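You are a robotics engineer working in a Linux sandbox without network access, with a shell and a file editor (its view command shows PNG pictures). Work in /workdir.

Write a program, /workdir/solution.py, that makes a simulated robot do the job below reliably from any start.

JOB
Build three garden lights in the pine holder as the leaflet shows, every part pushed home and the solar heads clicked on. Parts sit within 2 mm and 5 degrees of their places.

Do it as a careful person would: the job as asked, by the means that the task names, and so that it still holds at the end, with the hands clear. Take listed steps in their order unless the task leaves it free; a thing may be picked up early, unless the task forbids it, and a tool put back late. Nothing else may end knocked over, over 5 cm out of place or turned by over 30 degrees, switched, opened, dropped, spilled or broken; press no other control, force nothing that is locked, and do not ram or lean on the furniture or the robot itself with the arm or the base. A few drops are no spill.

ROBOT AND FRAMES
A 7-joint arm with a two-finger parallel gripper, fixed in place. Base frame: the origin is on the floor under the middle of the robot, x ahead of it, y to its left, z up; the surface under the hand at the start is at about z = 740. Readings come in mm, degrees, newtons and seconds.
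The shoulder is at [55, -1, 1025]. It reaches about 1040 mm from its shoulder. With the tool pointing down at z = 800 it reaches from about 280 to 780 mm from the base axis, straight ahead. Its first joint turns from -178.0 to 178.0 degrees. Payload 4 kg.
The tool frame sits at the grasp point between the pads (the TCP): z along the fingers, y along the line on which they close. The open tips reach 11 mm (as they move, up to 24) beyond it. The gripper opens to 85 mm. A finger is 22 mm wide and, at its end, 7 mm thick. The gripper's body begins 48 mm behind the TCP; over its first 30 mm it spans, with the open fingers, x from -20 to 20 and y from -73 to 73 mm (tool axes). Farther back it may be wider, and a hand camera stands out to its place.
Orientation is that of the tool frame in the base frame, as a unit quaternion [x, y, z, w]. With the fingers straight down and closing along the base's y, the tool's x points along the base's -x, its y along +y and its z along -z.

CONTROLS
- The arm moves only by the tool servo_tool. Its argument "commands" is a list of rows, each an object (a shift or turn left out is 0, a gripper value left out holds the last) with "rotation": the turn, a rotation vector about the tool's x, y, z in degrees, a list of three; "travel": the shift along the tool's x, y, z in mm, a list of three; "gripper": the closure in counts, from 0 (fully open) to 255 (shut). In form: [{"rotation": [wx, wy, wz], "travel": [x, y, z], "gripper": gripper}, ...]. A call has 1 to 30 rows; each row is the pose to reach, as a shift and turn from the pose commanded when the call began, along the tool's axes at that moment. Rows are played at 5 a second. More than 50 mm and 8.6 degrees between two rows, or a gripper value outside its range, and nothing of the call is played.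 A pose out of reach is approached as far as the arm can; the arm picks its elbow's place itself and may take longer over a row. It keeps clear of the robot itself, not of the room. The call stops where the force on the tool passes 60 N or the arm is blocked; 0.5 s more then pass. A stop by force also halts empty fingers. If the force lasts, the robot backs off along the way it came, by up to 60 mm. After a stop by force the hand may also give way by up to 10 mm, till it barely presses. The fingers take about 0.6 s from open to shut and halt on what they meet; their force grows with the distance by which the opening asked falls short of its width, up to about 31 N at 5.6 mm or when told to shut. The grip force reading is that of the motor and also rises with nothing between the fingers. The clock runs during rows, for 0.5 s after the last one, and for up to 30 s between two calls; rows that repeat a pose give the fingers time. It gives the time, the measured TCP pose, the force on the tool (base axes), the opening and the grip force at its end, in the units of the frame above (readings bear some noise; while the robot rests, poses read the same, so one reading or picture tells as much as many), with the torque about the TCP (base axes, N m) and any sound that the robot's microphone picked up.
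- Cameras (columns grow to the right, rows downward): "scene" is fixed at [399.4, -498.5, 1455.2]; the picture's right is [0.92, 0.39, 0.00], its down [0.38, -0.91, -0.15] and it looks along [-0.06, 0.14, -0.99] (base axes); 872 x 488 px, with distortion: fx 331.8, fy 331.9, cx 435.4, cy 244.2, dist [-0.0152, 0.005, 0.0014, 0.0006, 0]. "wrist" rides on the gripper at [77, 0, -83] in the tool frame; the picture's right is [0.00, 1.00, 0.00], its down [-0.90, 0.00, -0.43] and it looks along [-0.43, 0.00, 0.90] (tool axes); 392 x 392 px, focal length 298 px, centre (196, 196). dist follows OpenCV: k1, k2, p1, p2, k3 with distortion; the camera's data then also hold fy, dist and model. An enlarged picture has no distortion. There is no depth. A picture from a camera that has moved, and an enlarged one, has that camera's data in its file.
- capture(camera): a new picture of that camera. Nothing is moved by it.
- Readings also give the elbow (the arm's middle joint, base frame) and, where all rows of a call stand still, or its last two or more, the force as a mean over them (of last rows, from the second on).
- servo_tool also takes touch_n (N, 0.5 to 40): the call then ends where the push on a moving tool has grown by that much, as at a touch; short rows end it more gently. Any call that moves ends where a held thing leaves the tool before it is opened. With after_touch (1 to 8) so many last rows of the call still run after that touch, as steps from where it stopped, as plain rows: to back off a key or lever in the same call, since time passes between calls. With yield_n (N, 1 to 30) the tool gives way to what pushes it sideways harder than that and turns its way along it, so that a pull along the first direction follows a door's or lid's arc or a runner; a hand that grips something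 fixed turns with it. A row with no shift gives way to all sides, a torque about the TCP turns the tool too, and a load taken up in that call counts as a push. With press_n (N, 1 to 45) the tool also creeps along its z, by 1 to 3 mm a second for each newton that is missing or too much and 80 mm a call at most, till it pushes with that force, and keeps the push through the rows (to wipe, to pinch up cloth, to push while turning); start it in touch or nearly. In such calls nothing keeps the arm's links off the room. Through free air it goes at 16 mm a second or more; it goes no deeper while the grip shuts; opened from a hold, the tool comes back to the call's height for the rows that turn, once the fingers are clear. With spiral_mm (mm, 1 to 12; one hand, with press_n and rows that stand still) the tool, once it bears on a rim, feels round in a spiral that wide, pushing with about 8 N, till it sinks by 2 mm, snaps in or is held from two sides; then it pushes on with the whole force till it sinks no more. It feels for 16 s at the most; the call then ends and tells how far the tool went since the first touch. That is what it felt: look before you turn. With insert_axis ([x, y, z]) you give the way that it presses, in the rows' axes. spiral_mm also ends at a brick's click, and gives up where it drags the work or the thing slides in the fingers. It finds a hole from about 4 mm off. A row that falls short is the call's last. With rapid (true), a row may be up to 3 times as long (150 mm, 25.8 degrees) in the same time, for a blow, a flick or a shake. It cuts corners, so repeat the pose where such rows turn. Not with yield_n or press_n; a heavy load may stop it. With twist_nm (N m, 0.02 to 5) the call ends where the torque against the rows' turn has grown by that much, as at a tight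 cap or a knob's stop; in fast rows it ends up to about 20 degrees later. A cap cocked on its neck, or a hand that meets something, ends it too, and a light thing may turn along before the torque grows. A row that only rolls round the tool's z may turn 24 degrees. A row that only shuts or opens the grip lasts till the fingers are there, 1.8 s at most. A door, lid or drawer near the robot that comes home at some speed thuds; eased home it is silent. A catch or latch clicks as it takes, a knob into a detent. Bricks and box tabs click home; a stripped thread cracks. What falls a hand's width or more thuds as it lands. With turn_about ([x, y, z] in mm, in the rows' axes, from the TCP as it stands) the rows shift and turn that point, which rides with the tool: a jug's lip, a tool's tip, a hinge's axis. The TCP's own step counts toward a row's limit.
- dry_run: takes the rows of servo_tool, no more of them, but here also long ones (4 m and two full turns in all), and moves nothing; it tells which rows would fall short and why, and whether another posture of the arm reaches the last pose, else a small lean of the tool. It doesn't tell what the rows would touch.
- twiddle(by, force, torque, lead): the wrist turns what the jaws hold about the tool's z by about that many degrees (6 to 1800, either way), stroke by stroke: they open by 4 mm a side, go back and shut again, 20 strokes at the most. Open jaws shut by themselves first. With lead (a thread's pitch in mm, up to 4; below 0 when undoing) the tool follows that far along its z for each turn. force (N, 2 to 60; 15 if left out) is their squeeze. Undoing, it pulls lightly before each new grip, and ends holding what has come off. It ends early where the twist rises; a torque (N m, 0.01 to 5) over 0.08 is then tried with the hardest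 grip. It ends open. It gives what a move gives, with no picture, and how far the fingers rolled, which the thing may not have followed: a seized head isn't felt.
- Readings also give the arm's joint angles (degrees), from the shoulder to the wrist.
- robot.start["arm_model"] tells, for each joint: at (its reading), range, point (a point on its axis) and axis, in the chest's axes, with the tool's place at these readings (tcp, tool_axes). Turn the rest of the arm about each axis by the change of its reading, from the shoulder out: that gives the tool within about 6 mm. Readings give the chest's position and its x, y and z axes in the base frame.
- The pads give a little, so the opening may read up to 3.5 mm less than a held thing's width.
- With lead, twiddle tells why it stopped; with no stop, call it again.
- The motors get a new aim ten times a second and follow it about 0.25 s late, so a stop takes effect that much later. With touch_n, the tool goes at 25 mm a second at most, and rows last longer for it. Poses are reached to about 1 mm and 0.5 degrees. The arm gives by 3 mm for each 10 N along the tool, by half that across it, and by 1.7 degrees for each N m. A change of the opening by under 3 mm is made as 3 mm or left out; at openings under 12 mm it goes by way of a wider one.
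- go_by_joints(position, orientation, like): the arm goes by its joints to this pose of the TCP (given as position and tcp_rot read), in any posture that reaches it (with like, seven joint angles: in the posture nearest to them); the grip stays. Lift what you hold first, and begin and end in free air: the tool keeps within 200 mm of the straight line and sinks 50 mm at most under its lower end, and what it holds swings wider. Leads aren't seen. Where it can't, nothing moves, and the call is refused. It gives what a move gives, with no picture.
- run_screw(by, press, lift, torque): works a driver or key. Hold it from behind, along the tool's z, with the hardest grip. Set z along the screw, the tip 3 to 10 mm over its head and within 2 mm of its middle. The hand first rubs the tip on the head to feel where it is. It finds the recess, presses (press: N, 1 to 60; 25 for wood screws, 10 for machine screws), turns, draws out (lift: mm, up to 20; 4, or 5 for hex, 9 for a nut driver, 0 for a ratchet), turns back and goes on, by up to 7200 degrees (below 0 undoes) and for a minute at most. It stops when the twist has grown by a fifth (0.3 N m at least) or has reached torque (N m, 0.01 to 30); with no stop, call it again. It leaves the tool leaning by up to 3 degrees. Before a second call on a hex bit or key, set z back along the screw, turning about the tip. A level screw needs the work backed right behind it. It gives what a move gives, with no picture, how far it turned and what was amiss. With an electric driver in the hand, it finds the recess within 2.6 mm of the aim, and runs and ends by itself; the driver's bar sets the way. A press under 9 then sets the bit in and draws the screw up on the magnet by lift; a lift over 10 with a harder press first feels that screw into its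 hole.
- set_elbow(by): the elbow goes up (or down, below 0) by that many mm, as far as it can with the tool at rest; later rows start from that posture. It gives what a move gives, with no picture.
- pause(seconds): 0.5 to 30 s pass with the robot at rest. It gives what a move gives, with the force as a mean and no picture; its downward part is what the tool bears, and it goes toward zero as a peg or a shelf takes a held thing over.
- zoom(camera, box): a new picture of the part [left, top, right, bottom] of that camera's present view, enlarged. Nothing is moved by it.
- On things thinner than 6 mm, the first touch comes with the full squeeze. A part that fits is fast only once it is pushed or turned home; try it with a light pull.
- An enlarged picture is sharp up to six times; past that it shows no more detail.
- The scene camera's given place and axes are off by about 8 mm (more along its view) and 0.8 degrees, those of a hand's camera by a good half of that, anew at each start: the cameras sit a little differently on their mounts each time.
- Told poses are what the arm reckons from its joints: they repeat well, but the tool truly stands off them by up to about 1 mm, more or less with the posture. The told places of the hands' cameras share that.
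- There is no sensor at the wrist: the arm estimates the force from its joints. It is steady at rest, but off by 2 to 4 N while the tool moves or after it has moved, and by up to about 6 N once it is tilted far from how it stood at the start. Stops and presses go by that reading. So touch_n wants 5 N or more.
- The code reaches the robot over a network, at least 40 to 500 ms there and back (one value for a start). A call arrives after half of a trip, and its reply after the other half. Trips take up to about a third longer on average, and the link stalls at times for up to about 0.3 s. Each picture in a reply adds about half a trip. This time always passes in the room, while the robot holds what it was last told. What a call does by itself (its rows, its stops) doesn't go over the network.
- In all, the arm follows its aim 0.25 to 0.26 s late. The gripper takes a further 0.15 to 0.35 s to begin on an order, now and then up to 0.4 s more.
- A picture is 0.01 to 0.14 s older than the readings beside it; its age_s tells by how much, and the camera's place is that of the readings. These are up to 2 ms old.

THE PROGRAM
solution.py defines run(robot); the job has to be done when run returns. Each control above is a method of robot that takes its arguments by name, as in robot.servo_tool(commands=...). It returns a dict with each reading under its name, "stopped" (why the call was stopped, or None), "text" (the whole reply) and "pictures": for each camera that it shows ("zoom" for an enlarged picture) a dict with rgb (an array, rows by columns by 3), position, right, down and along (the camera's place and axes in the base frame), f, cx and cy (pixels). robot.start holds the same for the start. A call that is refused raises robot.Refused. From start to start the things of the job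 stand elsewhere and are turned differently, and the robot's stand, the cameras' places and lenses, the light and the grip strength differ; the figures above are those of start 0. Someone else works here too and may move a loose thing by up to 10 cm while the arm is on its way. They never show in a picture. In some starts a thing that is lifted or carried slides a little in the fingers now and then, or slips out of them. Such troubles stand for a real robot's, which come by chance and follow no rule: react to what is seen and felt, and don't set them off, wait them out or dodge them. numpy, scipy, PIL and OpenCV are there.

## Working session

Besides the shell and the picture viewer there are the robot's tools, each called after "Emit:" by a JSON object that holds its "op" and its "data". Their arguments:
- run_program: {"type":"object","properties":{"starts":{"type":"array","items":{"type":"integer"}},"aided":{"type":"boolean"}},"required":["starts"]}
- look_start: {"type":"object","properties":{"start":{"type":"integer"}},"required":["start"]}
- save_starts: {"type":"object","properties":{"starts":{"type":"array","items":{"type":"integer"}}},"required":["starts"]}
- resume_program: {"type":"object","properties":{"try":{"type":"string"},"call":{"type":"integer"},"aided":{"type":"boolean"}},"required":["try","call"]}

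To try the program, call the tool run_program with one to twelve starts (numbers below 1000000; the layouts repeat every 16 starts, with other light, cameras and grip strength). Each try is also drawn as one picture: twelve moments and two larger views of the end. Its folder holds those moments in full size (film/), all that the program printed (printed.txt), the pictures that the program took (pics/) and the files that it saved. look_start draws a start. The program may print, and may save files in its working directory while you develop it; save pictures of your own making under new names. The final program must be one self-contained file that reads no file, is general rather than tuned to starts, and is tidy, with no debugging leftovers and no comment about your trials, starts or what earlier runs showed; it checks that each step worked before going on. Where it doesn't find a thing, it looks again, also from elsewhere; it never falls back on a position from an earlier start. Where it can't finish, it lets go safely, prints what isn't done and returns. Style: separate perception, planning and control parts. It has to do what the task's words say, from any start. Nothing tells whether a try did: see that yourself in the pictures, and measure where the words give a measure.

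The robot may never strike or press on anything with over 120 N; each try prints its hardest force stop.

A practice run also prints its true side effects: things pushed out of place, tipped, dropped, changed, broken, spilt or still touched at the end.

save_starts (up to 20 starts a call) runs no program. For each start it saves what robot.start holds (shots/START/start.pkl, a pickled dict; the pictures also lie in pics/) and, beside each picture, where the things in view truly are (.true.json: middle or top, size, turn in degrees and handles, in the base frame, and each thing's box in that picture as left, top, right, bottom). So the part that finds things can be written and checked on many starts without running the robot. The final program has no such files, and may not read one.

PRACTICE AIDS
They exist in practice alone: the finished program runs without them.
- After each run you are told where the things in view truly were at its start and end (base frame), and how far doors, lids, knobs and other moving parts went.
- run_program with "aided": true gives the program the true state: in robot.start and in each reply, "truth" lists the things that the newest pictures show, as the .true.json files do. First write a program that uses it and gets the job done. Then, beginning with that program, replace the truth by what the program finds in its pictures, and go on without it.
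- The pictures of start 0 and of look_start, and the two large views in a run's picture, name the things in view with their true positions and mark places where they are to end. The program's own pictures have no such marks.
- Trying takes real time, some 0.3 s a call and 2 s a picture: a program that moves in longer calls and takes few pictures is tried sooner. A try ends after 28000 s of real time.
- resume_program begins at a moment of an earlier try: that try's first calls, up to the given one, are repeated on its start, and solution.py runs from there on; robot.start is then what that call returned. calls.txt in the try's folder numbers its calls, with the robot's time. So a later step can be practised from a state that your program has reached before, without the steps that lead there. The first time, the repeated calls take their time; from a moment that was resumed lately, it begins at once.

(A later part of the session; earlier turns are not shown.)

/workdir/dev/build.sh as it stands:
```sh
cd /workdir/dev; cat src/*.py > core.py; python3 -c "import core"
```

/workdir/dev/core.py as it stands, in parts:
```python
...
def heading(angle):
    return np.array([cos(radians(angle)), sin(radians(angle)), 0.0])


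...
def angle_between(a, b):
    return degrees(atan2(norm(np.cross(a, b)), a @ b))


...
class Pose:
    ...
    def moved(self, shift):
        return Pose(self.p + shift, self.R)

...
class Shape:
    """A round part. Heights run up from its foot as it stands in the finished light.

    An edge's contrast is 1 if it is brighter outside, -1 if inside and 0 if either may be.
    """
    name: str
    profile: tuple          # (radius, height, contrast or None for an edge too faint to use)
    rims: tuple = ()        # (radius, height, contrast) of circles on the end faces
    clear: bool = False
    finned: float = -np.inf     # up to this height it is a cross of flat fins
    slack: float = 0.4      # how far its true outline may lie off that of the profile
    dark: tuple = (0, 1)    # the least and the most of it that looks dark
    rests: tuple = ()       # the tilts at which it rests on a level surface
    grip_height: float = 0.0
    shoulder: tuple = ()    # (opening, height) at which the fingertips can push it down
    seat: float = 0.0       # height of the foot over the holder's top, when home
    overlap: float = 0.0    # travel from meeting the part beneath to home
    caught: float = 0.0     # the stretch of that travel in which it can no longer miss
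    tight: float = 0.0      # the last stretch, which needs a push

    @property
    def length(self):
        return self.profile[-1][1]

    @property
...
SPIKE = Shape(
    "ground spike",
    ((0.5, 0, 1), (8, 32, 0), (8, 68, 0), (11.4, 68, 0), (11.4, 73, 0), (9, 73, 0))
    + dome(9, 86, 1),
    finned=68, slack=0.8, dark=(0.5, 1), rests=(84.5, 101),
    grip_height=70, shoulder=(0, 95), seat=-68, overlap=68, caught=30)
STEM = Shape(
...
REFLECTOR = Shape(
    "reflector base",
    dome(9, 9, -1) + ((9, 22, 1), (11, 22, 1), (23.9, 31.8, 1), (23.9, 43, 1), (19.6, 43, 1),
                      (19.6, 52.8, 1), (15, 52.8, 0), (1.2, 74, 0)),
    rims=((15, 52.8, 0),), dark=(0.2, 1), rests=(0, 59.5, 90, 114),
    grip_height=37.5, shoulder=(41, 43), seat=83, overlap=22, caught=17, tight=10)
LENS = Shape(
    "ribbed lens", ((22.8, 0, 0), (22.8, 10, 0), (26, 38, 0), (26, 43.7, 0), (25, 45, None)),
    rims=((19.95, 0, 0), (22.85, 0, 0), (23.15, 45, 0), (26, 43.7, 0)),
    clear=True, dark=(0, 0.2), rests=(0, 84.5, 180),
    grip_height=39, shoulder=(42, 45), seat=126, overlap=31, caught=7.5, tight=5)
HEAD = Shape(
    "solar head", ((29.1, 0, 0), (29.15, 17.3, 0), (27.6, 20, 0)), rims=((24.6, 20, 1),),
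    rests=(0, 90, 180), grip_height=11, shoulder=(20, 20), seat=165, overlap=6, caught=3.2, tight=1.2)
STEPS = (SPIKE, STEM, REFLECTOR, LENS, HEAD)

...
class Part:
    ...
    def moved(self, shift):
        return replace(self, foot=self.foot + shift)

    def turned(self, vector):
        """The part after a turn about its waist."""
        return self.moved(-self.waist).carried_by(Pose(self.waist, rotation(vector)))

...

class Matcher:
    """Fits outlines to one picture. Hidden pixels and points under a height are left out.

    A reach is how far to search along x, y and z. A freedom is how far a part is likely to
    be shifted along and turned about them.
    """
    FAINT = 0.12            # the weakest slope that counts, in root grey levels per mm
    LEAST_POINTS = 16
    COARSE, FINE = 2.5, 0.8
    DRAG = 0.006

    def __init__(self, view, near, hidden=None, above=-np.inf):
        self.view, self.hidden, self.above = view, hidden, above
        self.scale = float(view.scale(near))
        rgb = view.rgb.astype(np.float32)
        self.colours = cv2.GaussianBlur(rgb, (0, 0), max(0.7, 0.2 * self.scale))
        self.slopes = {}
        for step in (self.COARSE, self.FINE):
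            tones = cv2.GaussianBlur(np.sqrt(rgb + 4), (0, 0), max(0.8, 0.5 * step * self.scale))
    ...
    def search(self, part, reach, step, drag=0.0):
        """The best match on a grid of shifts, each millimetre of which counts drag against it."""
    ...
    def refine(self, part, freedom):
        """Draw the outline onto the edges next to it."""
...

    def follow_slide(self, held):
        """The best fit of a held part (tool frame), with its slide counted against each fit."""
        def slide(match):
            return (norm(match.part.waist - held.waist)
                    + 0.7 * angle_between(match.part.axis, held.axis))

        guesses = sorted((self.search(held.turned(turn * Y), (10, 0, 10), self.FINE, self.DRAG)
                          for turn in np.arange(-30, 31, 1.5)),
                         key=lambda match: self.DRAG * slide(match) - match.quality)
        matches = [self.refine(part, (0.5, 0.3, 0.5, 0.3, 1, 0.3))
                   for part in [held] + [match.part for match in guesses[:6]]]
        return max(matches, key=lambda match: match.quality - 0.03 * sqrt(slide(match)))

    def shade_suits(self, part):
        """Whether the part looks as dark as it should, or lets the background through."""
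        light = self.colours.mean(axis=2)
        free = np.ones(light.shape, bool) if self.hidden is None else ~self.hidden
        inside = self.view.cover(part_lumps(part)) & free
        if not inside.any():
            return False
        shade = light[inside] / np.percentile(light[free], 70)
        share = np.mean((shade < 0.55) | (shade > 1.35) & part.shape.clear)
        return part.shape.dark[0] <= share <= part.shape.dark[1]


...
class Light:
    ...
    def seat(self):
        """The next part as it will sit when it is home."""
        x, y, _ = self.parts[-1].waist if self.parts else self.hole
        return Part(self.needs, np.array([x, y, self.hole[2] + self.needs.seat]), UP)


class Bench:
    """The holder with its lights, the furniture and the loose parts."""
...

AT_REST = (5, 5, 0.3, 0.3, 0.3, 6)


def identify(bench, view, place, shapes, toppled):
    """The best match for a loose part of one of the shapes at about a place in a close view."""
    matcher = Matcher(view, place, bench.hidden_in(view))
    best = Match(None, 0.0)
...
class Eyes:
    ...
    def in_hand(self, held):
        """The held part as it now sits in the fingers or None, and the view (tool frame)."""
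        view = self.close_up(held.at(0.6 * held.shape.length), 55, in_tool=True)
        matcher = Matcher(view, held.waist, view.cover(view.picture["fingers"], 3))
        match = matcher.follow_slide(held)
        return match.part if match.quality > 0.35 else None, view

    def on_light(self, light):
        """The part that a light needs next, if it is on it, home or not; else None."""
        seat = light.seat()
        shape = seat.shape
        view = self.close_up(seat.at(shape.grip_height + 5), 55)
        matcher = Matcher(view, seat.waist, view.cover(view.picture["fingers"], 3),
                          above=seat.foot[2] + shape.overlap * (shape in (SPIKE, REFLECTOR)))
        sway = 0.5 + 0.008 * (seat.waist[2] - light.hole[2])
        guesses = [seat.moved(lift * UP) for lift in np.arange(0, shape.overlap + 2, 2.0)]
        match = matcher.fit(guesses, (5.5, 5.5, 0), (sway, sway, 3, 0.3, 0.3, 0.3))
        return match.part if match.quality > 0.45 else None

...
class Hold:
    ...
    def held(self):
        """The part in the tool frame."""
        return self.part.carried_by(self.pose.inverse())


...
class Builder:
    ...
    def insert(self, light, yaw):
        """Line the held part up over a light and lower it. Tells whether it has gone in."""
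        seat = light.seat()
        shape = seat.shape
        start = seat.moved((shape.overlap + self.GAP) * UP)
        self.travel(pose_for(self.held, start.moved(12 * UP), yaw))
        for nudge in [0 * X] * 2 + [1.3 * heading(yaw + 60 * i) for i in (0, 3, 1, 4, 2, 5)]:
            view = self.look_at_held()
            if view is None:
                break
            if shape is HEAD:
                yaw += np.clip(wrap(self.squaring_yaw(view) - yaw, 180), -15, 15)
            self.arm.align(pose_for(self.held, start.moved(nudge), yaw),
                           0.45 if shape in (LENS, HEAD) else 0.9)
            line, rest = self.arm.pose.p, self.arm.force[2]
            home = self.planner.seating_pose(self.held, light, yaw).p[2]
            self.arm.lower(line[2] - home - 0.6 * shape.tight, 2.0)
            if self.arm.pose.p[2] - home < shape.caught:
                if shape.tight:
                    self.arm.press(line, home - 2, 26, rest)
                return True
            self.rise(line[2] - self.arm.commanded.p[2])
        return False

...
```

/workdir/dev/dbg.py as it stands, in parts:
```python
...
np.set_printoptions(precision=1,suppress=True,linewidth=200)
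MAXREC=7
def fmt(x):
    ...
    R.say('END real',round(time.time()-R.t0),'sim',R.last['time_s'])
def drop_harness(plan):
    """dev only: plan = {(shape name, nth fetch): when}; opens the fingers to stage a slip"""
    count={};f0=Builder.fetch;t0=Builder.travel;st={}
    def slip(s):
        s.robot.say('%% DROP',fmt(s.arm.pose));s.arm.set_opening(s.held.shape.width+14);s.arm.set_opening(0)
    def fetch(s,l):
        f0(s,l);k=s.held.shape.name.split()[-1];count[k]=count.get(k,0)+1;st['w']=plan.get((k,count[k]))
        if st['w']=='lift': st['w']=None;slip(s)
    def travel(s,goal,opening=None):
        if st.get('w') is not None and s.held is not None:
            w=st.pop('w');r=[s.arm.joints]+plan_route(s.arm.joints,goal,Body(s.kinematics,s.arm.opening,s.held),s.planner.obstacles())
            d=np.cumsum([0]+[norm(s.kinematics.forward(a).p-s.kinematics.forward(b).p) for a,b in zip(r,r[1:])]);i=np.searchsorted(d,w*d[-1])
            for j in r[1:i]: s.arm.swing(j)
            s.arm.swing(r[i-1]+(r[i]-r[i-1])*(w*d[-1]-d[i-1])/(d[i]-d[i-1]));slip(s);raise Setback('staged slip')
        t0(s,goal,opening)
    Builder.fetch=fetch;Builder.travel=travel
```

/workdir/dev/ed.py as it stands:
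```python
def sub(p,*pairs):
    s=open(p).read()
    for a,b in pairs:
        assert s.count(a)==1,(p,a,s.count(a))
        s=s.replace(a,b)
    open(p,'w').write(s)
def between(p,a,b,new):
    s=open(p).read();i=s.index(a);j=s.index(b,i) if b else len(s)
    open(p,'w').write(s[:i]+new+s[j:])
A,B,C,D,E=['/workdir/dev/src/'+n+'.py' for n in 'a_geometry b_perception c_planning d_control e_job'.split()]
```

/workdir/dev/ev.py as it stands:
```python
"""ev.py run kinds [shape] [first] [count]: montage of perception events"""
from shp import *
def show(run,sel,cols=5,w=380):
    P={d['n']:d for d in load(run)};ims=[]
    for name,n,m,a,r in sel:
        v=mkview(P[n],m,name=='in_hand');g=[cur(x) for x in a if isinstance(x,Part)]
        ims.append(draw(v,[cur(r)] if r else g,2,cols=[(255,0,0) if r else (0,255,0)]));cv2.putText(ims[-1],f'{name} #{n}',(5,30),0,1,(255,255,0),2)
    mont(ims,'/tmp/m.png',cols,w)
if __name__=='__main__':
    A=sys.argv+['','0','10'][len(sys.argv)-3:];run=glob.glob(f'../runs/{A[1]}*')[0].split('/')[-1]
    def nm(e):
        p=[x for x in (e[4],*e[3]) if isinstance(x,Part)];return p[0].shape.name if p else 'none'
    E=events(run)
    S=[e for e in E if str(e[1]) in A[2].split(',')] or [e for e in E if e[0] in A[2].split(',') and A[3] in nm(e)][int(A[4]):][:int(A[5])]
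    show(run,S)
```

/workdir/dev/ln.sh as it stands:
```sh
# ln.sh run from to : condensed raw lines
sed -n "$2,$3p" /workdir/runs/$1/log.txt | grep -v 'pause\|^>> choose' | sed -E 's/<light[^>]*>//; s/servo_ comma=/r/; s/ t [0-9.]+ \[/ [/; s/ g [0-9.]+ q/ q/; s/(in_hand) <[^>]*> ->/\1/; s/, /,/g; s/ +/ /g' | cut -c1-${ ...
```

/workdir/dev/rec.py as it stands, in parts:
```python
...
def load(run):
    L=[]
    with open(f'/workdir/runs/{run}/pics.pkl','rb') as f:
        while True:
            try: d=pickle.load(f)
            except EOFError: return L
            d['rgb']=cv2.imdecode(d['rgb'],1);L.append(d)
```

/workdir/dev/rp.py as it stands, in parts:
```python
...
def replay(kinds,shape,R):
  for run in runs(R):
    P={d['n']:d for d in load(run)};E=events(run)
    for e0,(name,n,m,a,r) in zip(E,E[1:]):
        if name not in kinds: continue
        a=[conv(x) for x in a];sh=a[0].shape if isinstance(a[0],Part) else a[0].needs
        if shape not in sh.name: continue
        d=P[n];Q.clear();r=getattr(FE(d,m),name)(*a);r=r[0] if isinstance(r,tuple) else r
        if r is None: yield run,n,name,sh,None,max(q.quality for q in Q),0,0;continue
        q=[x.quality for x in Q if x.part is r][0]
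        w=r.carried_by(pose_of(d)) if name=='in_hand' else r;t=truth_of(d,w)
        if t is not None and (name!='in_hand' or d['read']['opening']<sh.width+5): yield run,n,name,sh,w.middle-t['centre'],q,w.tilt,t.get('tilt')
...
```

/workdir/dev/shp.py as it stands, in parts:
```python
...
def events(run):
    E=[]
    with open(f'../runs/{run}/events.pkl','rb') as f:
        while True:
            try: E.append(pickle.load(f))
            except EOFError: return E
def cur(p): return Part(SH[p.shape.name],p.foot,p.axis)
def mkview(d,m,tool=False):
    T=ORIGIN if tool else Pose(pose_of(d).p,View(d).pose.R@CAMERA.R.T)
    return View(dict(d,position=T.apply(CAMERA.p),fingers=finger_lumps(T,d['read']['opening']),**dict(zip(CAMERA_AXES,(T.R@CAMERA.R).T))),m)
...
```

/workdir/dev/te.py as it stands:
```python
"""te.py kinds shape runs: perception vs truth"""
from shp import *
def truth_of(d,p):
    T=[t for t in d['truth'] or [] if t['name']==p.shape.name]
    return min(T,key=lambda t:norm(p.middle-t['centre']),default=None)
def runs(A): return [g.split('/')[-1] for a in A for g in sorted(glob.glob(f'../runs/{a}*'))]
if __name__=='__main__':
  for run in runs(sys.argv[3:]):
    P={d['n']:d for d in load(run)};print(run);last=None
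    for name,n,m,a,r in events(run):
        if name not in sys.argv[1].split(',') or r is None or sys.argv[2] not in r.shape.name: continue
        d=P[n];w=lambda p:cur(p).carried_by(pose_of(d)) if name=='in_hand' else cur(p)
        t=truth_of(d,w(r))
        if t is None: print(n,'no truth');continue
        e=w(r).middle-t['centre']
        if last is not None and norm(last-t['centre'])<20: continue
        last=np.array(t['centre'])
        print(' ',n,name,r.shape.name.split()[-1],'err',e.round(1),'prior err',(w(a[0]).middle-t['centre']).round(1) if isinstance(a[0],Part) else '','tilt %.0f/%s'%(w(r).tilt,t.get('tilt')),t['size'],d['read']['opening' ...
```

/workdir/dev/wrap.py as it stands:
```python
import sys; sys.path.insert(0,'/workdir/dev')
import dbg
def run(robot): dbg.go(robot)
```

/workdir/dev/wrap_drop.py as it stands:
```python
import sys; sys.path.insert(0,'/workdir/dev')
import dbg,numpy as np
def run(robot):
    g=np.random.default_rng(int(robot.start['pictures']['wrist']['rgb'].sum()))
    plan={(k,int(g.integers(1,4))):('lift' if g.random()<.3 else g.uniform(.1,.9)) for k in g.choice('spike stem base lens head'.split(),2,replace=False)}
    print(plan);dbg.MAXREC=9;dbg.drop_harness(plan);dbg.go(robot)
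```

View /tmp/m.png

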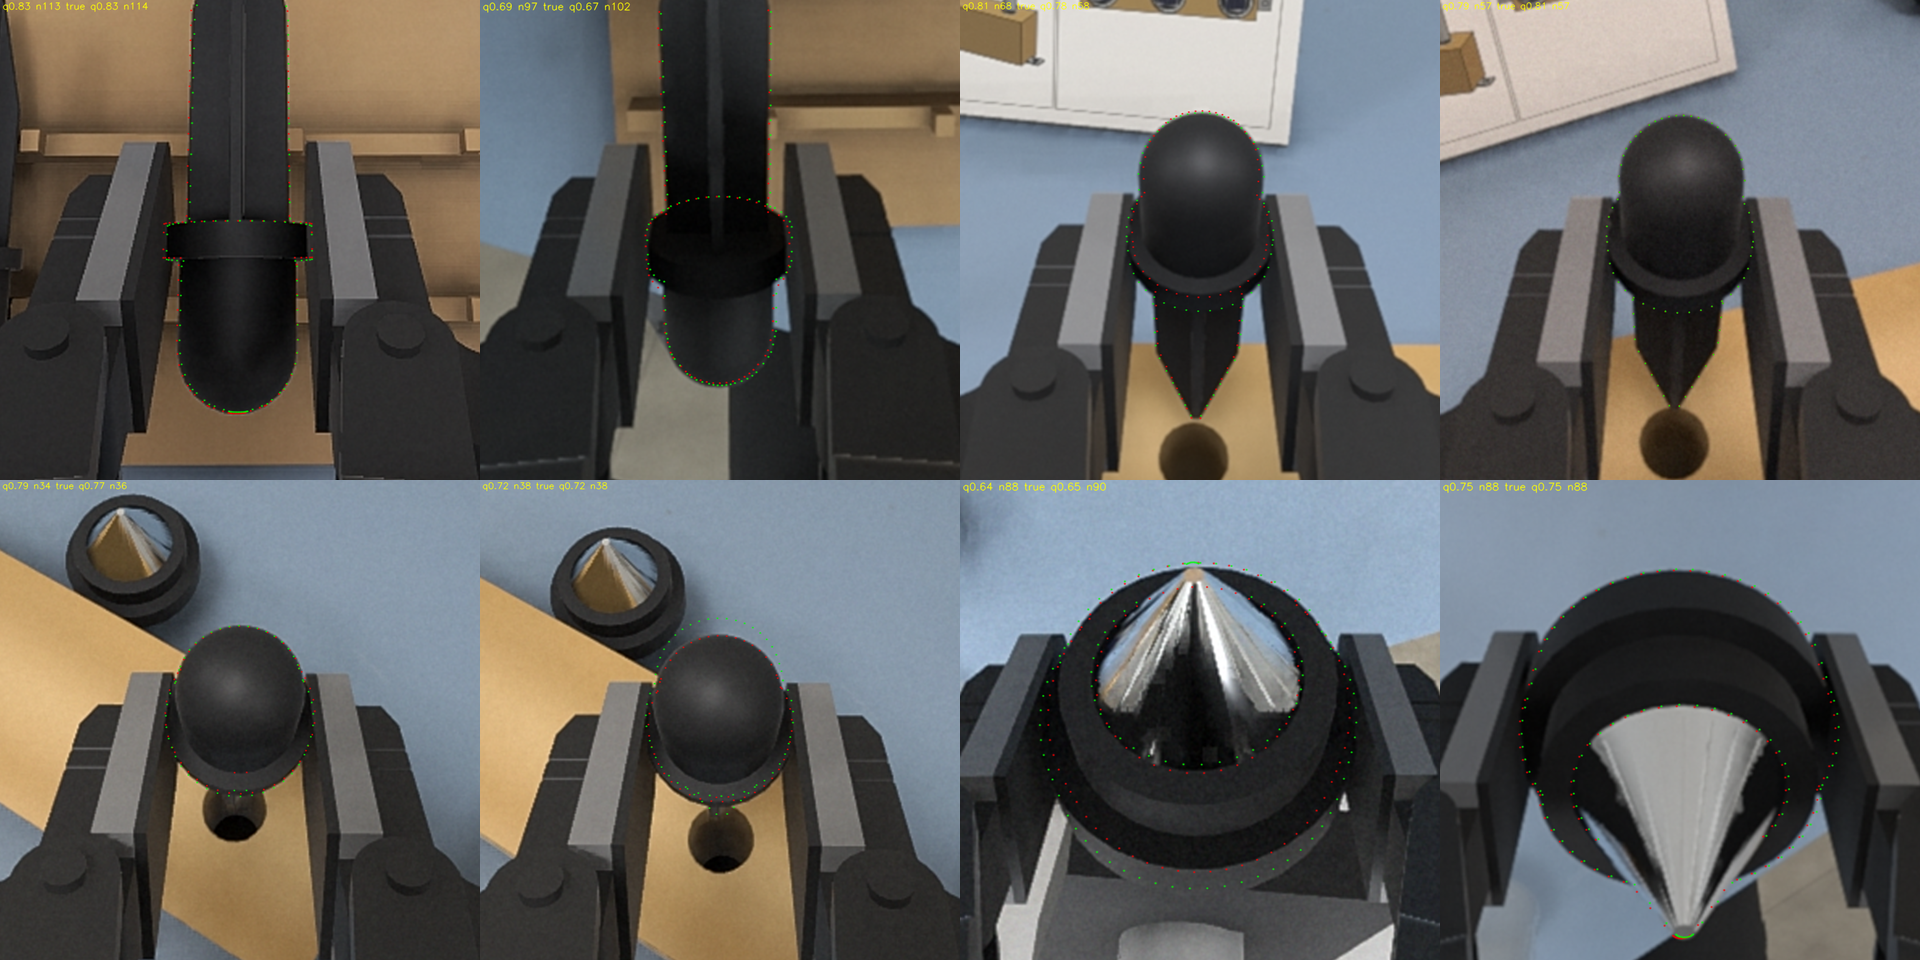

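```bash
cd /workdir/dev; python - <<'E'
from ed import *
between(B,'    def follow_slide(','    def shade_suits','''    def follow_slide(self, held):
        """The best fit of a held part (tool frame). Slides are rare, and long ones the rarest."""
        def slide(match):
            return hypot(norm(match.part.waist - held.waist),
                         angle_between(match.part.axis, held.axis))

        def score(match):
            return match.quality - 0.025 * min(slide(match), 2) - 0.0003 * slide(match) ** 2

        guesses = [self.search(held.turned(turn * Y), (10, 0, 10), self.FINE, drag=0.005)
                   for turn in np.arange(-24, 25, 1.5)]
        guesses = [held] + [match.part for match in sorted(guesses, key=score)[-6:]]
        return max((self.refine(guess, IN_GRIP) for guess in guesses), key=score)

''')
sub(B,("    DRAG = 0.006\n",""),("AT_REST = (5, 5, 0.3, 0.3, 0.3, 6)\n\n\n",""),
('''class Matcher:
''','''AT_REST = (5, 5, 0.3, 0.3, 0.3, 6)
IN_GRIP = (0.5, 0.3, 0.5, 0.3, 1, 0.3)


class Matcher:
'''))
E
./build.sh; python ih2.py '' 60 1
```

```text
014_start3 220 steel stem [-1.6  0.6  1.9] tilt 0.9/0 0.6s
017_start37 186 steel stem [-2.3  0.6  1.9] tilt 1.2/0 0.6s
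018_start54 723 solar head [-0.6  0.5  0.3] tilt 1.2/1 0.8s
018_start57 457 ribbed lens [-0.3  0.2 -0. ] tilt 0.4/0 1.5s
018_start57 502 ribbed lens [ 0.1 -0.3 -0.8] tilt 0.0/0 1.6s
018_start58 521 ribbed lens [-0.4 -0.6 -0.2] tilt 0.3/0 1.6s
018_start59 86 ground spike [-3.1 -1.2  3.7] tilt 3.9/4 0.4s
018_start59 548 ribbed lens [-0.  -0.6  0.1] tilt 0.1/0 1.6s
ground spike plain 20 foot side [0.77 1.18 1.34] along [0.08 0.3  0.58] ang [0.36 0.68 0.77]
   018_start59 166 lean 51 pert [-2.4  0.  -3.4] 6 err [6.4 3.2 5.2]
   018_start59 166 lean 51 pert [2.7 0.  2.8] -1 err [6.5 1.  4.8]
   018_start59 166 lean 51 pert [-1.9  0.   4.5] 8 err [3.4 0.9 2.2]
   018_start59 166 lean 51 pert [-2.5  0.   2. ] 5 err [8.7 3.4 6.9]
   018_start59 166 lean 51 pert [ 3.4  0.  -0.6] 4 err [8.7 3.7 7. ]
   017_start39 114 lean 51 pert [-2.9  0.   1.1] 6 err [5.  1.6 6.3]
   018_start59 78 lean 54 pert [3.5 0.  0.4] 8 err [5.1 0.3 3.2]
   017_start47 148 lean 81 pert [ 1.5  0.  -5.1] 6 err [8.4 1.7 6.9]
   018_start54 124 lean 48 pert [2.4 0.  0.3] -5 err [3.3 0.  0.7]
   017_start47 113 lean 72 pert [-0.9  0.   1.9] 5 err [3.  1.1 3.1]
   017_start47 119 lean 72 pert [-2.8  0.   2.4] 6 err [4.1 1.7 5.5]
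ground spike perturbed 60 foot side [1.07 4.98 8.75] along [0.36 3.26 6.43] ang [0.85 4.79 6.95]
steel stem plain 20 foot side [0.33 0.67 0.75] along [0.15 0.72 2.77] ang [0.23 0.34 0.42]
   018_start57 275 lean 14 pert [-2.7  0.  -0.6] -4 err [1.8 2.6 0.2]
steel stem perturbed 60 foot side [0.46 0.91 1.83] along [1.59 3.05 4.22] ang [0.49 1.2  1.68]
reflector base plain 20 foot side [0.29 0.47 0.9 ] along [0.13 0.4  0.43] ang [0.27 0.5  0.51]
   018_start49 327 lean 0 pert [-4.8  0.  -1.4] 2 err [2.8 1.4 2.4]
   017_start36 332 lean 0 pert [-2.4  0.   5.2] -2 err [2.7 1.7 2. ]
   017_start36 332 lean 0 pert [-1.2  0.   3.8] -5 err [3.3 2.  2.2]
   017_start3 426 lean 21 pert [-5.3  0.   1.3] 6 err [2.4 0.1 2.8]
   018_start49 415 lean 28 pert [2.3 0.  6.2] 8 err [2.6 1.4 4.4]
   017_start47 319 lean 7 pert [-3.4  0.  -5.7] -7 err [4.  0.9 4.4]
   018_start58 331 lean 0 pert [ 1.4  0.  -2.9] 5 err [2.7 1.3 2.3]
   018_start49 327 lean 0 pert [3.8 0.  5.7] 7 err [3.  1.3 2.5]
   017_start36 332 lean 0 pert [ 6.1  0.  -1.1] -8 err [3.  1.9 2. ]
   018_start49 327 lean 0 pert [ 0.3  0.  -6.6] -1 err [2.6 0.6 3.1]
reflector base perturbed 60 foot side [0.85 2.7  4.02] along [0.41 1.42 2.34] ang [0.9  2.32 4.4 ]
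ribbed lens plain 20 foot side [0.34 0.65 0.8 ] along [0.1  0.26 0.81] ang [0.14 0.3  0.44]
ribbed lens perturbed 60 foot side [0.12 0.62 0.98] along [0.12 0.42 0.96] ang [0.13 0.32 0.46]
solar head plain 20 foot side [0.25 0.53 0.68] along [0.28 0.53 0.65] ang [0.13 0.37 0.47]
solar head perturbed 60 foot side [0.45 0.7  0.87] along [0.52 0.78 1.22] ang [0.43 0.95 1.63]
```

```bash
cd /workdir/dev; python - <<'E'
from ed import *
sub(A,("    overlap: float = 0.0    # travel","    play: float = 2.7       # how far off its line it still finds its way in\n    overlap: float = 0.0    # travel"),
("seat=-68, overlap","seat=-68, play=5, overlap"),("seat=126, overlap","seat=126, play=1.35, overlap"),
("    rests=(0, 90, 180), grip_height=11, shoulder=(20, 20), seat=165, overlap","    rests=(0, 90, 180),\n    grip_height=11, shoulder=(20, 20), seat=165, play=1.35, overlap"))
sub(E,("[1.3 * heading(yaw + 60 * i) for i in (0, 3, 1, 4, 2, 5)]","[heading(yaw + 60 * i) for i in (0, 3, 1, 4, 2, 5)]"),
("""start.moved(nudge), yaw),
                           0.45 if shape in (LENS, HEAD) else 0.9)""","""start.moved(shape.play * nudge), yaw),
                           within=min(shape.play / 3, 0.9))"""))
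E
./build.sh; grep -n -i 'left the\|leaves\|slipped\|thud' ../runs/01[3-8]*/log.txt | cut -c1-330
```

```text
../runs/018_start48/log.txt:631:#551 servo_ comma=8 t 925.3 [136.9, -703.1, 864.8] F [0.4, 1.0, -0.6] o 36.0 g 2.6 q [-83, 60, 1, 43, 0, 71, -6] stopped in row 7: the held thing left the tool; the commande 
../runs/018_start56/log.txt:860:#739 go_by_ t 1019.6 [-30.5, -735.2, 1019.7] F [0.2, 0.5, -1.2] o 37.1 g 2.7 q [-97, 59, 3, 16, -4, 91, 8] the held thing left the tool; the commanded pose is now the  {'heard': 'thud'}
../runs/018_start56/log.txt:898:#769 go_by_ t 1060.0 [95.5, -676.6, 1024.7] F [2.1, 1.2, -0.6] o 19.5 g 2.7 q [-89, 54, -2, 26, -2, 95, 28] the held thing left the tool; the commanded pose is now the  {'heard': 'thud'}
```

```bash
cd /workdir/dev; ./ln.sh 018_start56 850 925 190
```

```text
#732 r10 touch=7.0 [-31.2,-747.3,764.8] F [-0.6,2.5,0.5] o 75.3 q [-97,67,2,46,-4,53,10] 
 = locate <head m[ -31.8 -747.4 749.8] t0.1 y-103> -> <head m[ -31.9 -747.3 750.3] t0.1 y-79> head0:0.79 0.1s
#735 r3 [-31.2,-747.5,765.1] F [-0.7,2.3,0.3] o 58.1 q [-97,67,2,46,-4,53,10] 
#736 r8 [-30.9,-747.9,845.0] F [-0.1,0.6,-2.5] o 58.1 q [-97,62,2,41,-4,62,9] 
 = in_hand <head m[-3.5 0.1 14.1] t166.0 y1> head162:0.69 0.3s
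 = choose_seating -> <hold c5 <[ 350.5 -505.2 1005.3] yaw16 lean14> <head m[ 350.6 -505.5 990.8] t0.0 y-153>> 0.3s
>> insert 16.416588394204695
#739 go_by_ [-30.5,-735.2,1019.7] F [0.2,0.5,-1.2] o 37.1 q [-97,59,3,16,-4,91,8] the held thing left the tool; the commanded pose is now the {'heard': 'thud'}
!! insert the arm was stopped on its way
>> recover 
#741 r8 [-25.1,-692.9,1100.4] F [0.0,-1.0,-1.2] o 0.0 q [-97,52,3,17,-4,98,8] 
>> look_round [ -30.6 -734.9 1020.3]
#742 go_by_ [-21.9,-635.1,1157.8] F [-0.4,0.2,0.6] o 0.0 q [-96,31,4,49,-3,79,4] 
#743 go_by_ [-6.3,-535.6,1170.1] F [0.0,-0.7,-0.9] o 0.0 q [-94,10,5,81,-2,60,2] 
#744 r3 [-6.3,-535.7,1169.8] F [0.0,-0.7,-1.0] o 84.6 q [-94,10,5,80,-2,60,2] 
 = identify False [ -33.6 -720.6 770. ] -> q0.75<head m[ -33.9 -725.1 749.9] t0.3 y-89> head0:0.75 0.1s
 loose <head m[ -33.9 -725.1 749.9] t0.3 y-89>
>> fetch 
 = next_grasp -> <hold c3 <[ -33.9 -725.3 763.4] yaw-90 lean7> <head m[ -33.9 -725.1 749.9] t0.3 y-89>> 0.2s
#748 go_by_ [-21.7,-663.4,1039.4] F [-0.6,1.1,-0.7] o 84.6 q [-96,38,3,56,-2,68,5] 
#749 go_by_ [-33.5,-725.6,843.6] F [-1.2,1.3,0.1] o 84.6 q [-98,66,0,33,-1,75,8] 
#750 r3 [-33.5,-725.4,843.2] F [-1.0,1.3,0.5] o 74.9 q [-98,66,0,33,-1,75,8] 
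 = locate <head m[ -33.9 -725.1 749.9] t0.3 y-89> -> <head m[ -33.5 -724.2 749.9] t0.1 y-71> head0:0.88 0.1s
#753 r5 [-33.4,-724.7,808.4] F [0.3,0.4,-0.1] o 74.9 q [-98,67,0,37,-2,69,8] 
#755 r2 [-33.2,-723.6,806.1] F [-0.3,1.2,-0.6] o 74.9 q [-98,67,0,38,-2,68,8] 
#757 r2 [-34.0,-724.9,804.0] F [-0.5,1.1,-0.7] o 74.9 q [-98,68,0,36,-2,70,9] 
#759 r2 [-33.5,-724.6,803.4] F [-1.0,1.0,-0.9] o 74.9 q [-98,67,1,38,-1,68,8] 
#761 r10 touch=7.0 [-33.3,-724.7,763.4] F [-1.3,1.1,0.5] o 74.9 q [-98,69,1,40,-2,64,8] 
 = locate <head m[ -33.5 -724.2 749.9] t0.1 y-71> -> <head m[ -33.5 -724. 750.5] t0.1 y-63> head0:0.83 0.1s
#764 r3 [-33.3,-724.7,763.6] F [-0.9,1.3,0.6] o 58.5 q [-98,69,1,40,-2,64,8] 
#765 r8 [-33.3,-724.7,843.0] F [-0.2,0.3,-0.5] o 58.5 q [-98,65,1,35,-2,73,8] 
 = in_hand <head m[-2.2 -0. 12.7] t172.8 y2> head173:0.84 0.2s
 = choose_seating -> <hold c4 <[ 351.1 -505.3 1003.7] yaw20 lean7> <head m[ 350.6 -505.5 990.8] t0.0 y-0>> 0.3s
>> insert 19.74022275497147
#768 go_by_ [-30.5,-697.0,1017.1] F [0.0,-1.1,-1.2] o 58.5 q [-98,59,2,16,-2,98,8] 
#769 go_by_ [95.5,-676.6,1024.7] F [2.1,1.2,-0.6] o 19.5 q [-89,54,-2,26,-2,95,28] the held thing left the tool; the commanded pose is now the {'heard': 'thud'}
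!! insert the arm was stopped on its way
>> recover 
#771 r8 [89.6,-648.7,1100.0] F [0.3,2.4,1.0] o 0.0 q [-89,52,-1,16,-2,107,28] 
>> look_round [ 89.8 -677.8 1024.1]
#772 go_by_ [89.1,-616.9,1153.1] F [0.6,0.2,-0.8] o 0.0 q [-88,31,0,48,-2,84,15] 
#773 go_by_ [83.5,-539.1,1169.7] F [-0.1,-0.6,-1.2] o 0.0 q [-85,10,3,80,-1,60,1] 
#774 r3 [83.6,-538.9,1170.0] F [0.9,0.1,-0.9] o 85.0 q [-85,10,3,80,-1,60,1] 
 = identify False [ 85.8 -676.3 770. ] -> q0.74<head m[ 86.4 -680.3 749.9] t0.2 y-68> head0:0.74 head0:0.49 0.1s
 = identify False [ 138.5 -689.9 770. ] -> q0.20<head m[ 132.2 -708.2 772. ] t0.0 y-11> head0:0.20 head0:0.18 0.1s
 = identify True [ 138.5 -689.9 770. ] -> q0.00None 0.0s
 loose <head m[ 86.4 -680.3 749.9] t0.2 y-68>
>> fetch 
 = next_grasp -> <hold c2 <[ 86.4 -680.3 762.2] yaw-45 lean0> <head m[ 86.4 -680.3 749.9] t0.2 y-68>> 0.3s
#779 go_by_ [87.7,-639.5,1031.3] F [-1.0,1.6,-0.5] o 85.0 q [-87,36,1,60,0,69,22] 
#780 go_by_ [85.8,-680.2,841.4] F [1.4,1.8,-0.7] o 85.0 q [-88,63,0,39,0,78,43] 
#781 r3 [85.9,-680.1,841.9] F [0.7,2.2,-0.2] o 75.3 q [-88,62,0,40,1,78,43] 
 = locate <head m[ 86.4 -680.3 749.9] t0.2 y-68> -> <head m[ 86. -680. 749.9] t0.1 y-93> head0:0.89 0.1s
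#784 r4 [86.0,-679.6,807.1] F [-0.3,0.0,-1.2] o 75.3 q [-88,64,0,42,0,73,43] 
#786 r2 [85.8,-680.5,804.6] F [-0.8,1.1,0.2] o 75.3 q [-88,64,-1,42,0,73,43] 
#788 r2 [86.3,-679.6,803.8] F [-0.8,0.3,-0.3] o 75.3 q [-88,64,0,43,0,73,43] 
#790 r2 [85.9,-679.8,802.9] F [0.0,0.3,-0.7] o 75.3 q [-88,64,-1,44,0,72,43] 
```

```bash
cd /workdir/dev; rm wrap_drop.py; python - <<'E'
s=open('dbg.py').read();open('dbg.py','w').write(s[:s.index('def drop_harness')].replace('MAXREC=7','MAXREC=12'))
E
./build.sh; python rp.py locate,on_light lens 018 | cut -c1-160; cp wrap.py ../solution.py; cp core.py keep/core_019.py; df -h /workdir | tail -1; du -sh ../runs
```

```text
018_start48 604 on_light ribbed lens [ 0.15  0.28 -1.87] q0.71 tilt 0/1
018_start49 526 on_light ribbed lens [2.66 2.43 4.23] q0.55 tilt 1/1
018_start49 568 on_light ribbed lens [4.14 2.57 5.33] q0.55 tilt 0/0
018_start54 494 on_light ribbed lens [1.59 0.92 1.66] q0.57 tilt 0/0
018_start54 551 locate ribbed lens None q0.10 tilt 0/0
018_start57 478 on_light ribbed lens [ 3.23 -1.92  4.63] q0.57 tilt 1/1
018_start58 546 on_light ribbed lens [ 3.95 -0.1   4.4 ] q0.55 tilt 1/1
018_start59 634 locate ribbed lens None q0.30 tilt 0/0
018_start59 772 on_light ribbed lens [3.75 0.66 4.24] q0.57 tilt 1/1
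locate ribbed lens 53 mean [0.05 0.12 0.69] sd [0.41 0.44 0.26] q [0.59 0.7 ]
on_light ribbed lens 24 mean [1.18 0.35 1.09] sd [1.3  0.89 1.9 ] q [0.54 0.59]
/dev/vda        252G  3.4G   78G   5% /
1.8G	../runs
```

```bash
cd /workdir/dev; cp keep/core_018.py core.py; python rp.py on_light lens 017 018 | cut -c1-160; python - <<'E'
from ed import *
sub(B,("above=seat.foot[2] + shape.overlap * (shape in (SPIKE, REFLECTOR)))","above=seat.foot[2] + shape.overlap * (shape in (SPIKE, REFLECTOR)) + 10 * (shape is LENS))"))
E
./build.sh; python rp.py on_light lens 017 018 | cut -c1-160; rm -f /tmp/m.png; python ev.py 018_start49 on_light lens
```

```text
017_start34 509 on_light ribbed lens [-0.06 -0.34 -1.92] q0.69 tilt 0/1
017_start34 602 on_light ribbed lens [ 0.52  0.46 -2.44] q0.68 tilt 0/1
017_start36 576 on_light ribbed lens [ 0.53  0.45 -2.52] q0.73 tilt 0/1
018_start48 604 on_light ribbed lens [ 0.12  0.43 -2.53] q0.71 tilt 0/1
on_light ribbed lens 48 mean [ 0.15  0.1  -0.63] sd [0.42 0.43 0.76] q [0.65 0.7 ]
017_start34 509 on_light ribbed lens [-0.06 -0.34 -1.92] q0.69 tilt 0/1
017_start34 557 on_light ribbed lens [ 0.19  0.25 -1.7 ] q0.72 tilt 0/1
017_start34 602 on_light ribbed lens [ 0.52  0.46 -2.44] q0.68 tilt 0/1
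017_start36 576 on_light ribbed lens [ 0.58  0.44 -2.44] q0.73 tilt 0/1
018_start48 604 on_light ribbed lens [ 0.15  0.43 -2.38] q0.71 tilt 0/1
on_light ribbed lens 48 mean [ 0.19  0.09 -0.61] sd [0.4  0.43 0.75] q [0.67 0.71]
```

View /tmp/m.png

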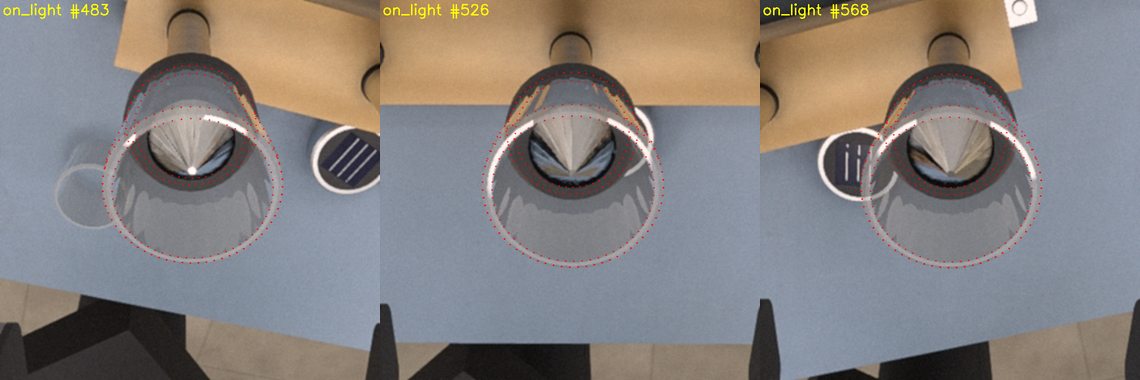

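```bash
cd /workdir/dev; python - <<'E'
from ed import *
sub(B,("above=seat.foot[2] + shape.overlap * (shape in (SPIKE, REFLECTOR)) + 10 * (shape is LENS))","above=seat.foot[2] + shape.buried)"))
sub(A,("    play: float = 2.7 ","    buried: float = 0.0     # the height up to which it cannot be made out, when home\n    play: float = 2.7 "),
("seat=-68, play","seat=-68, buried=68, play"),("seat=83, overlap","seat=83, buried=22, overlap"),("seat=126, play=1.35, ","seat=126, buried=10,\n    play=1.35, "),
("    rests=(0, 90, 180),\n    grip_height=11, shoulder=(20, 20), seat=165, play=1.35, ","    rests=(0, 90, 180), grip_height=11, shoulder=(20, 20), seat=165,\n    play=1.35, "))
E
./build.sh; cat sv.py; cat > idl.py <<'E'
"""replay identify on stored close-ups of loose parts: idl.py shape runs"""
from te import *
for run in runs(sys.argv[2:]):
    P={d['n']:d for d in load(run)};o=[]
    for name,n,m,a,r in events(run):
        if name!='identify' or r is None or sys.argv[1] not in r.shape.name: continue
        d=P[n];v=mkview(d,m);B=Bench(np.array([[0,2000,815.],[110,2000,815],[220,2000,815]]));x=identify(B,v,a[0],[LENS,HEAD],False);t=truth_of(d,cur(r))
        o.append('%s q%.2f e%.1f'%(x.part.shape.name[-4:],x.quality,norm(x.part.middle-t['centre'])))
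    print(run,*o)
E
python idl.py lens 017 018
```

```text
"""survey results vs truth"""
from te import *
def bench(run):
    B,K=pickle.load(open(f'../runs/{run}/bench.pkl','rb'));B.loose=[cur(p) for p in B.loose];return B,K
if __name__=='__main__':
  for run in runs(sys.argv[1:]):
    B,K=bench(run);T={}
    for d in load(run):
        for t in d['truth'] or []:
            if t['name'] in SH: T[t['name'],tuple(np.round(np.array(t['centre'])/1))]=t
    miss=[k for k in T if not any(p.shape.name==k[0] and norm(p.middle-k[1])<3 for p in B.loose)]
    extra=[(p.shape.name,p.middle,p.tilt) for p in B.loose if not any(p.shape.name==k[0] and norm(p.middle-k[1])<3 for k in T)]
    print(run,len(B.loose),miss,extra,[(2*t.half[:2]).round().astype(int).tolist() for t in B.trays],len(B.leaflet),len(B.places))
017_start3 lens q0.54 e1.8 lens q0.59 e0.9 lens q0.57 e1.8
017_start34 lens q0.75 e0.8 lens q0.54 e0.4 lens q0.51 e1.3 lens q0.53 e0.5 lens q0.57 e0.5
017_start36 lens q0.69 e0.8 lens q0.51 e0.6 lens q0.55 e1.4
017_start37 lens q0.60 e0.9 lens q0.57 e0.9 lens q0.71 e0.6
017_start39 lens q0.59 e0.8 lens q0.60 e0.8 lens q0.61 e0.8
017_start45 lens q0.64 e1.2 lens q0.65 e1.3 lens q0.57 e0.6
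017_start46 lens q0.43 e2.3 lens q0.49 e1.6 lens q0.58 e1.6 lens q0.51 e2.1
017_start47 lens q0.56 e0.4 lens q0.46 e0.6 lens q0.65 e0.7
018_start48 lens q0.60 e0.7 lens q0.60 e0.9 lens q0.67 e0.6 lens q0.63 e0.8
018_start49 lens q0.50 e0.8 lens q0.46 e0.8 lens q0.55 e0.7 lens q0.50 e1.1
018_start54 lens q0.53 e1.1 lens q0.56 e1.6 lens q0.56 e1.6 lens q0.61 e1.9
018_start56 lens q0.54 e0.6 lens q0.55 e1.6 lens q0.50 e1.0
018_start57 lens q0.57 e1.0 lens q0.56 e1.0 lens q0.57 e1.1
018_start58 lens q0.54 e0.7 lens q0.51 e1.1 lens q0.65 e0.7 lens q0.52 e0.5
018_start59 lens q0.59 e0.6 lens q0.56 e0.5 lens q0.48 e1.1 lens q0.56 e0.5
018_start60 lens q0.59 e1.9 lens q0.56 e1.8 lens q0.55 e1.4
```

```bash
cd /workdir/dev; python - <<'E'
from ed import *
sub(A,("rims=((19.95, 0, 0), (22.85, 0, 0), (23.15, 45, 0), (26, 43.7, 0)),\n","rims=((23.15, 45, 0), (26, 43.7, 0)), lifted_rims=((19.95, 0, 0), (22.85, 0, 0)),\n"),
("    clear: bool = False\n","    lifted_rims: tuple = ()     # those that show only while it is held in the air\n    clear: bool = False\n"),
("rests=(0, 84.5, 180),\n    grip_height=39, shoulder=(42, 45), seat=126, buried=10,\n    play","rests=(0, 84.5, 180), grip_height=39, shoulder=(42, 45), seat=126,\n    play"))
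between(B,'        match = matcher.follow_slide(held)','    def on_light','''        lifted = replace(held.shape, rims=held.shape.rims + held.shape.lifted_rims)
        match = matcher.follow_slide(replace(held, shape=lifted))
        return replace(match.part, shape=held.shape) if match.quality > 0.35 else None, view

''')
E
sed -i 's/if x.part is r\]/if x.part.foot is r.foot]/' rp.py
./build.sh; python idl.py lens 018; python ih2.py lens 9; cp core.py keep/core_019.py
```

```text
018_start48 lens q0.71 e0.8 lens q0.69 e0.9 lens q0.75 e0.6 lens q0.73 e0.8
018_start49 lens q0.62 e0.8 lens q0.57 e0.8 lens q0.65 e0.7 lens q0.59 e1.1
018_start54 lens q0.59 e1.1 lens q0.66 e1.3 lens q0.69 e1.6 lens q0.70 e1.8
018_start56 lens q0.67 e0.6 lens q0.66 e1.5 lens q0.63 e1.0
018_start57 lens q0.63 e1.0 lens q0.71 e0.8 lens q0.70 e1.1
018_start58 lens q0.66 e0.8 lens q0.57 e1.0 lens q0.73 e0.7 lens q0.64 e0.5
018_start59 lens q0.68 e0.6 lens q0.68 e0.5 lens q0.63 e1.1 lens q0.69 e0.5
018_start60 lens q0.70 e2.0 lens q0.66 e1.8 lens q0.69 e1.4
018_start57 457 ribbed lens [-0.3  0.2 -0. ] tilt 0.4/0 1.4s
018_start57 502 ribbed lens [ 0.1 -0.3 -0.8] tilt 0.0/0 1.2s
018_start58 521 ribbed lens [-0.4 -0.6 -0.2] tilt 0.3/0 1.1s
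018_start59 548 ribbed lens [-0.  -0.6  0.1] tilt 0.1/0 1.0s
ribbed lens plain 3 foot side [0.37 0.48 0.51] along [0.09 0.1  0.1 ] ang [0.14 0.25 0.27]
ribbed lens perturbed 9 foot side [0.25 0.54 0.57] along [0.22 0.52 0.67] ang [0.16 0.44 0.48]
```

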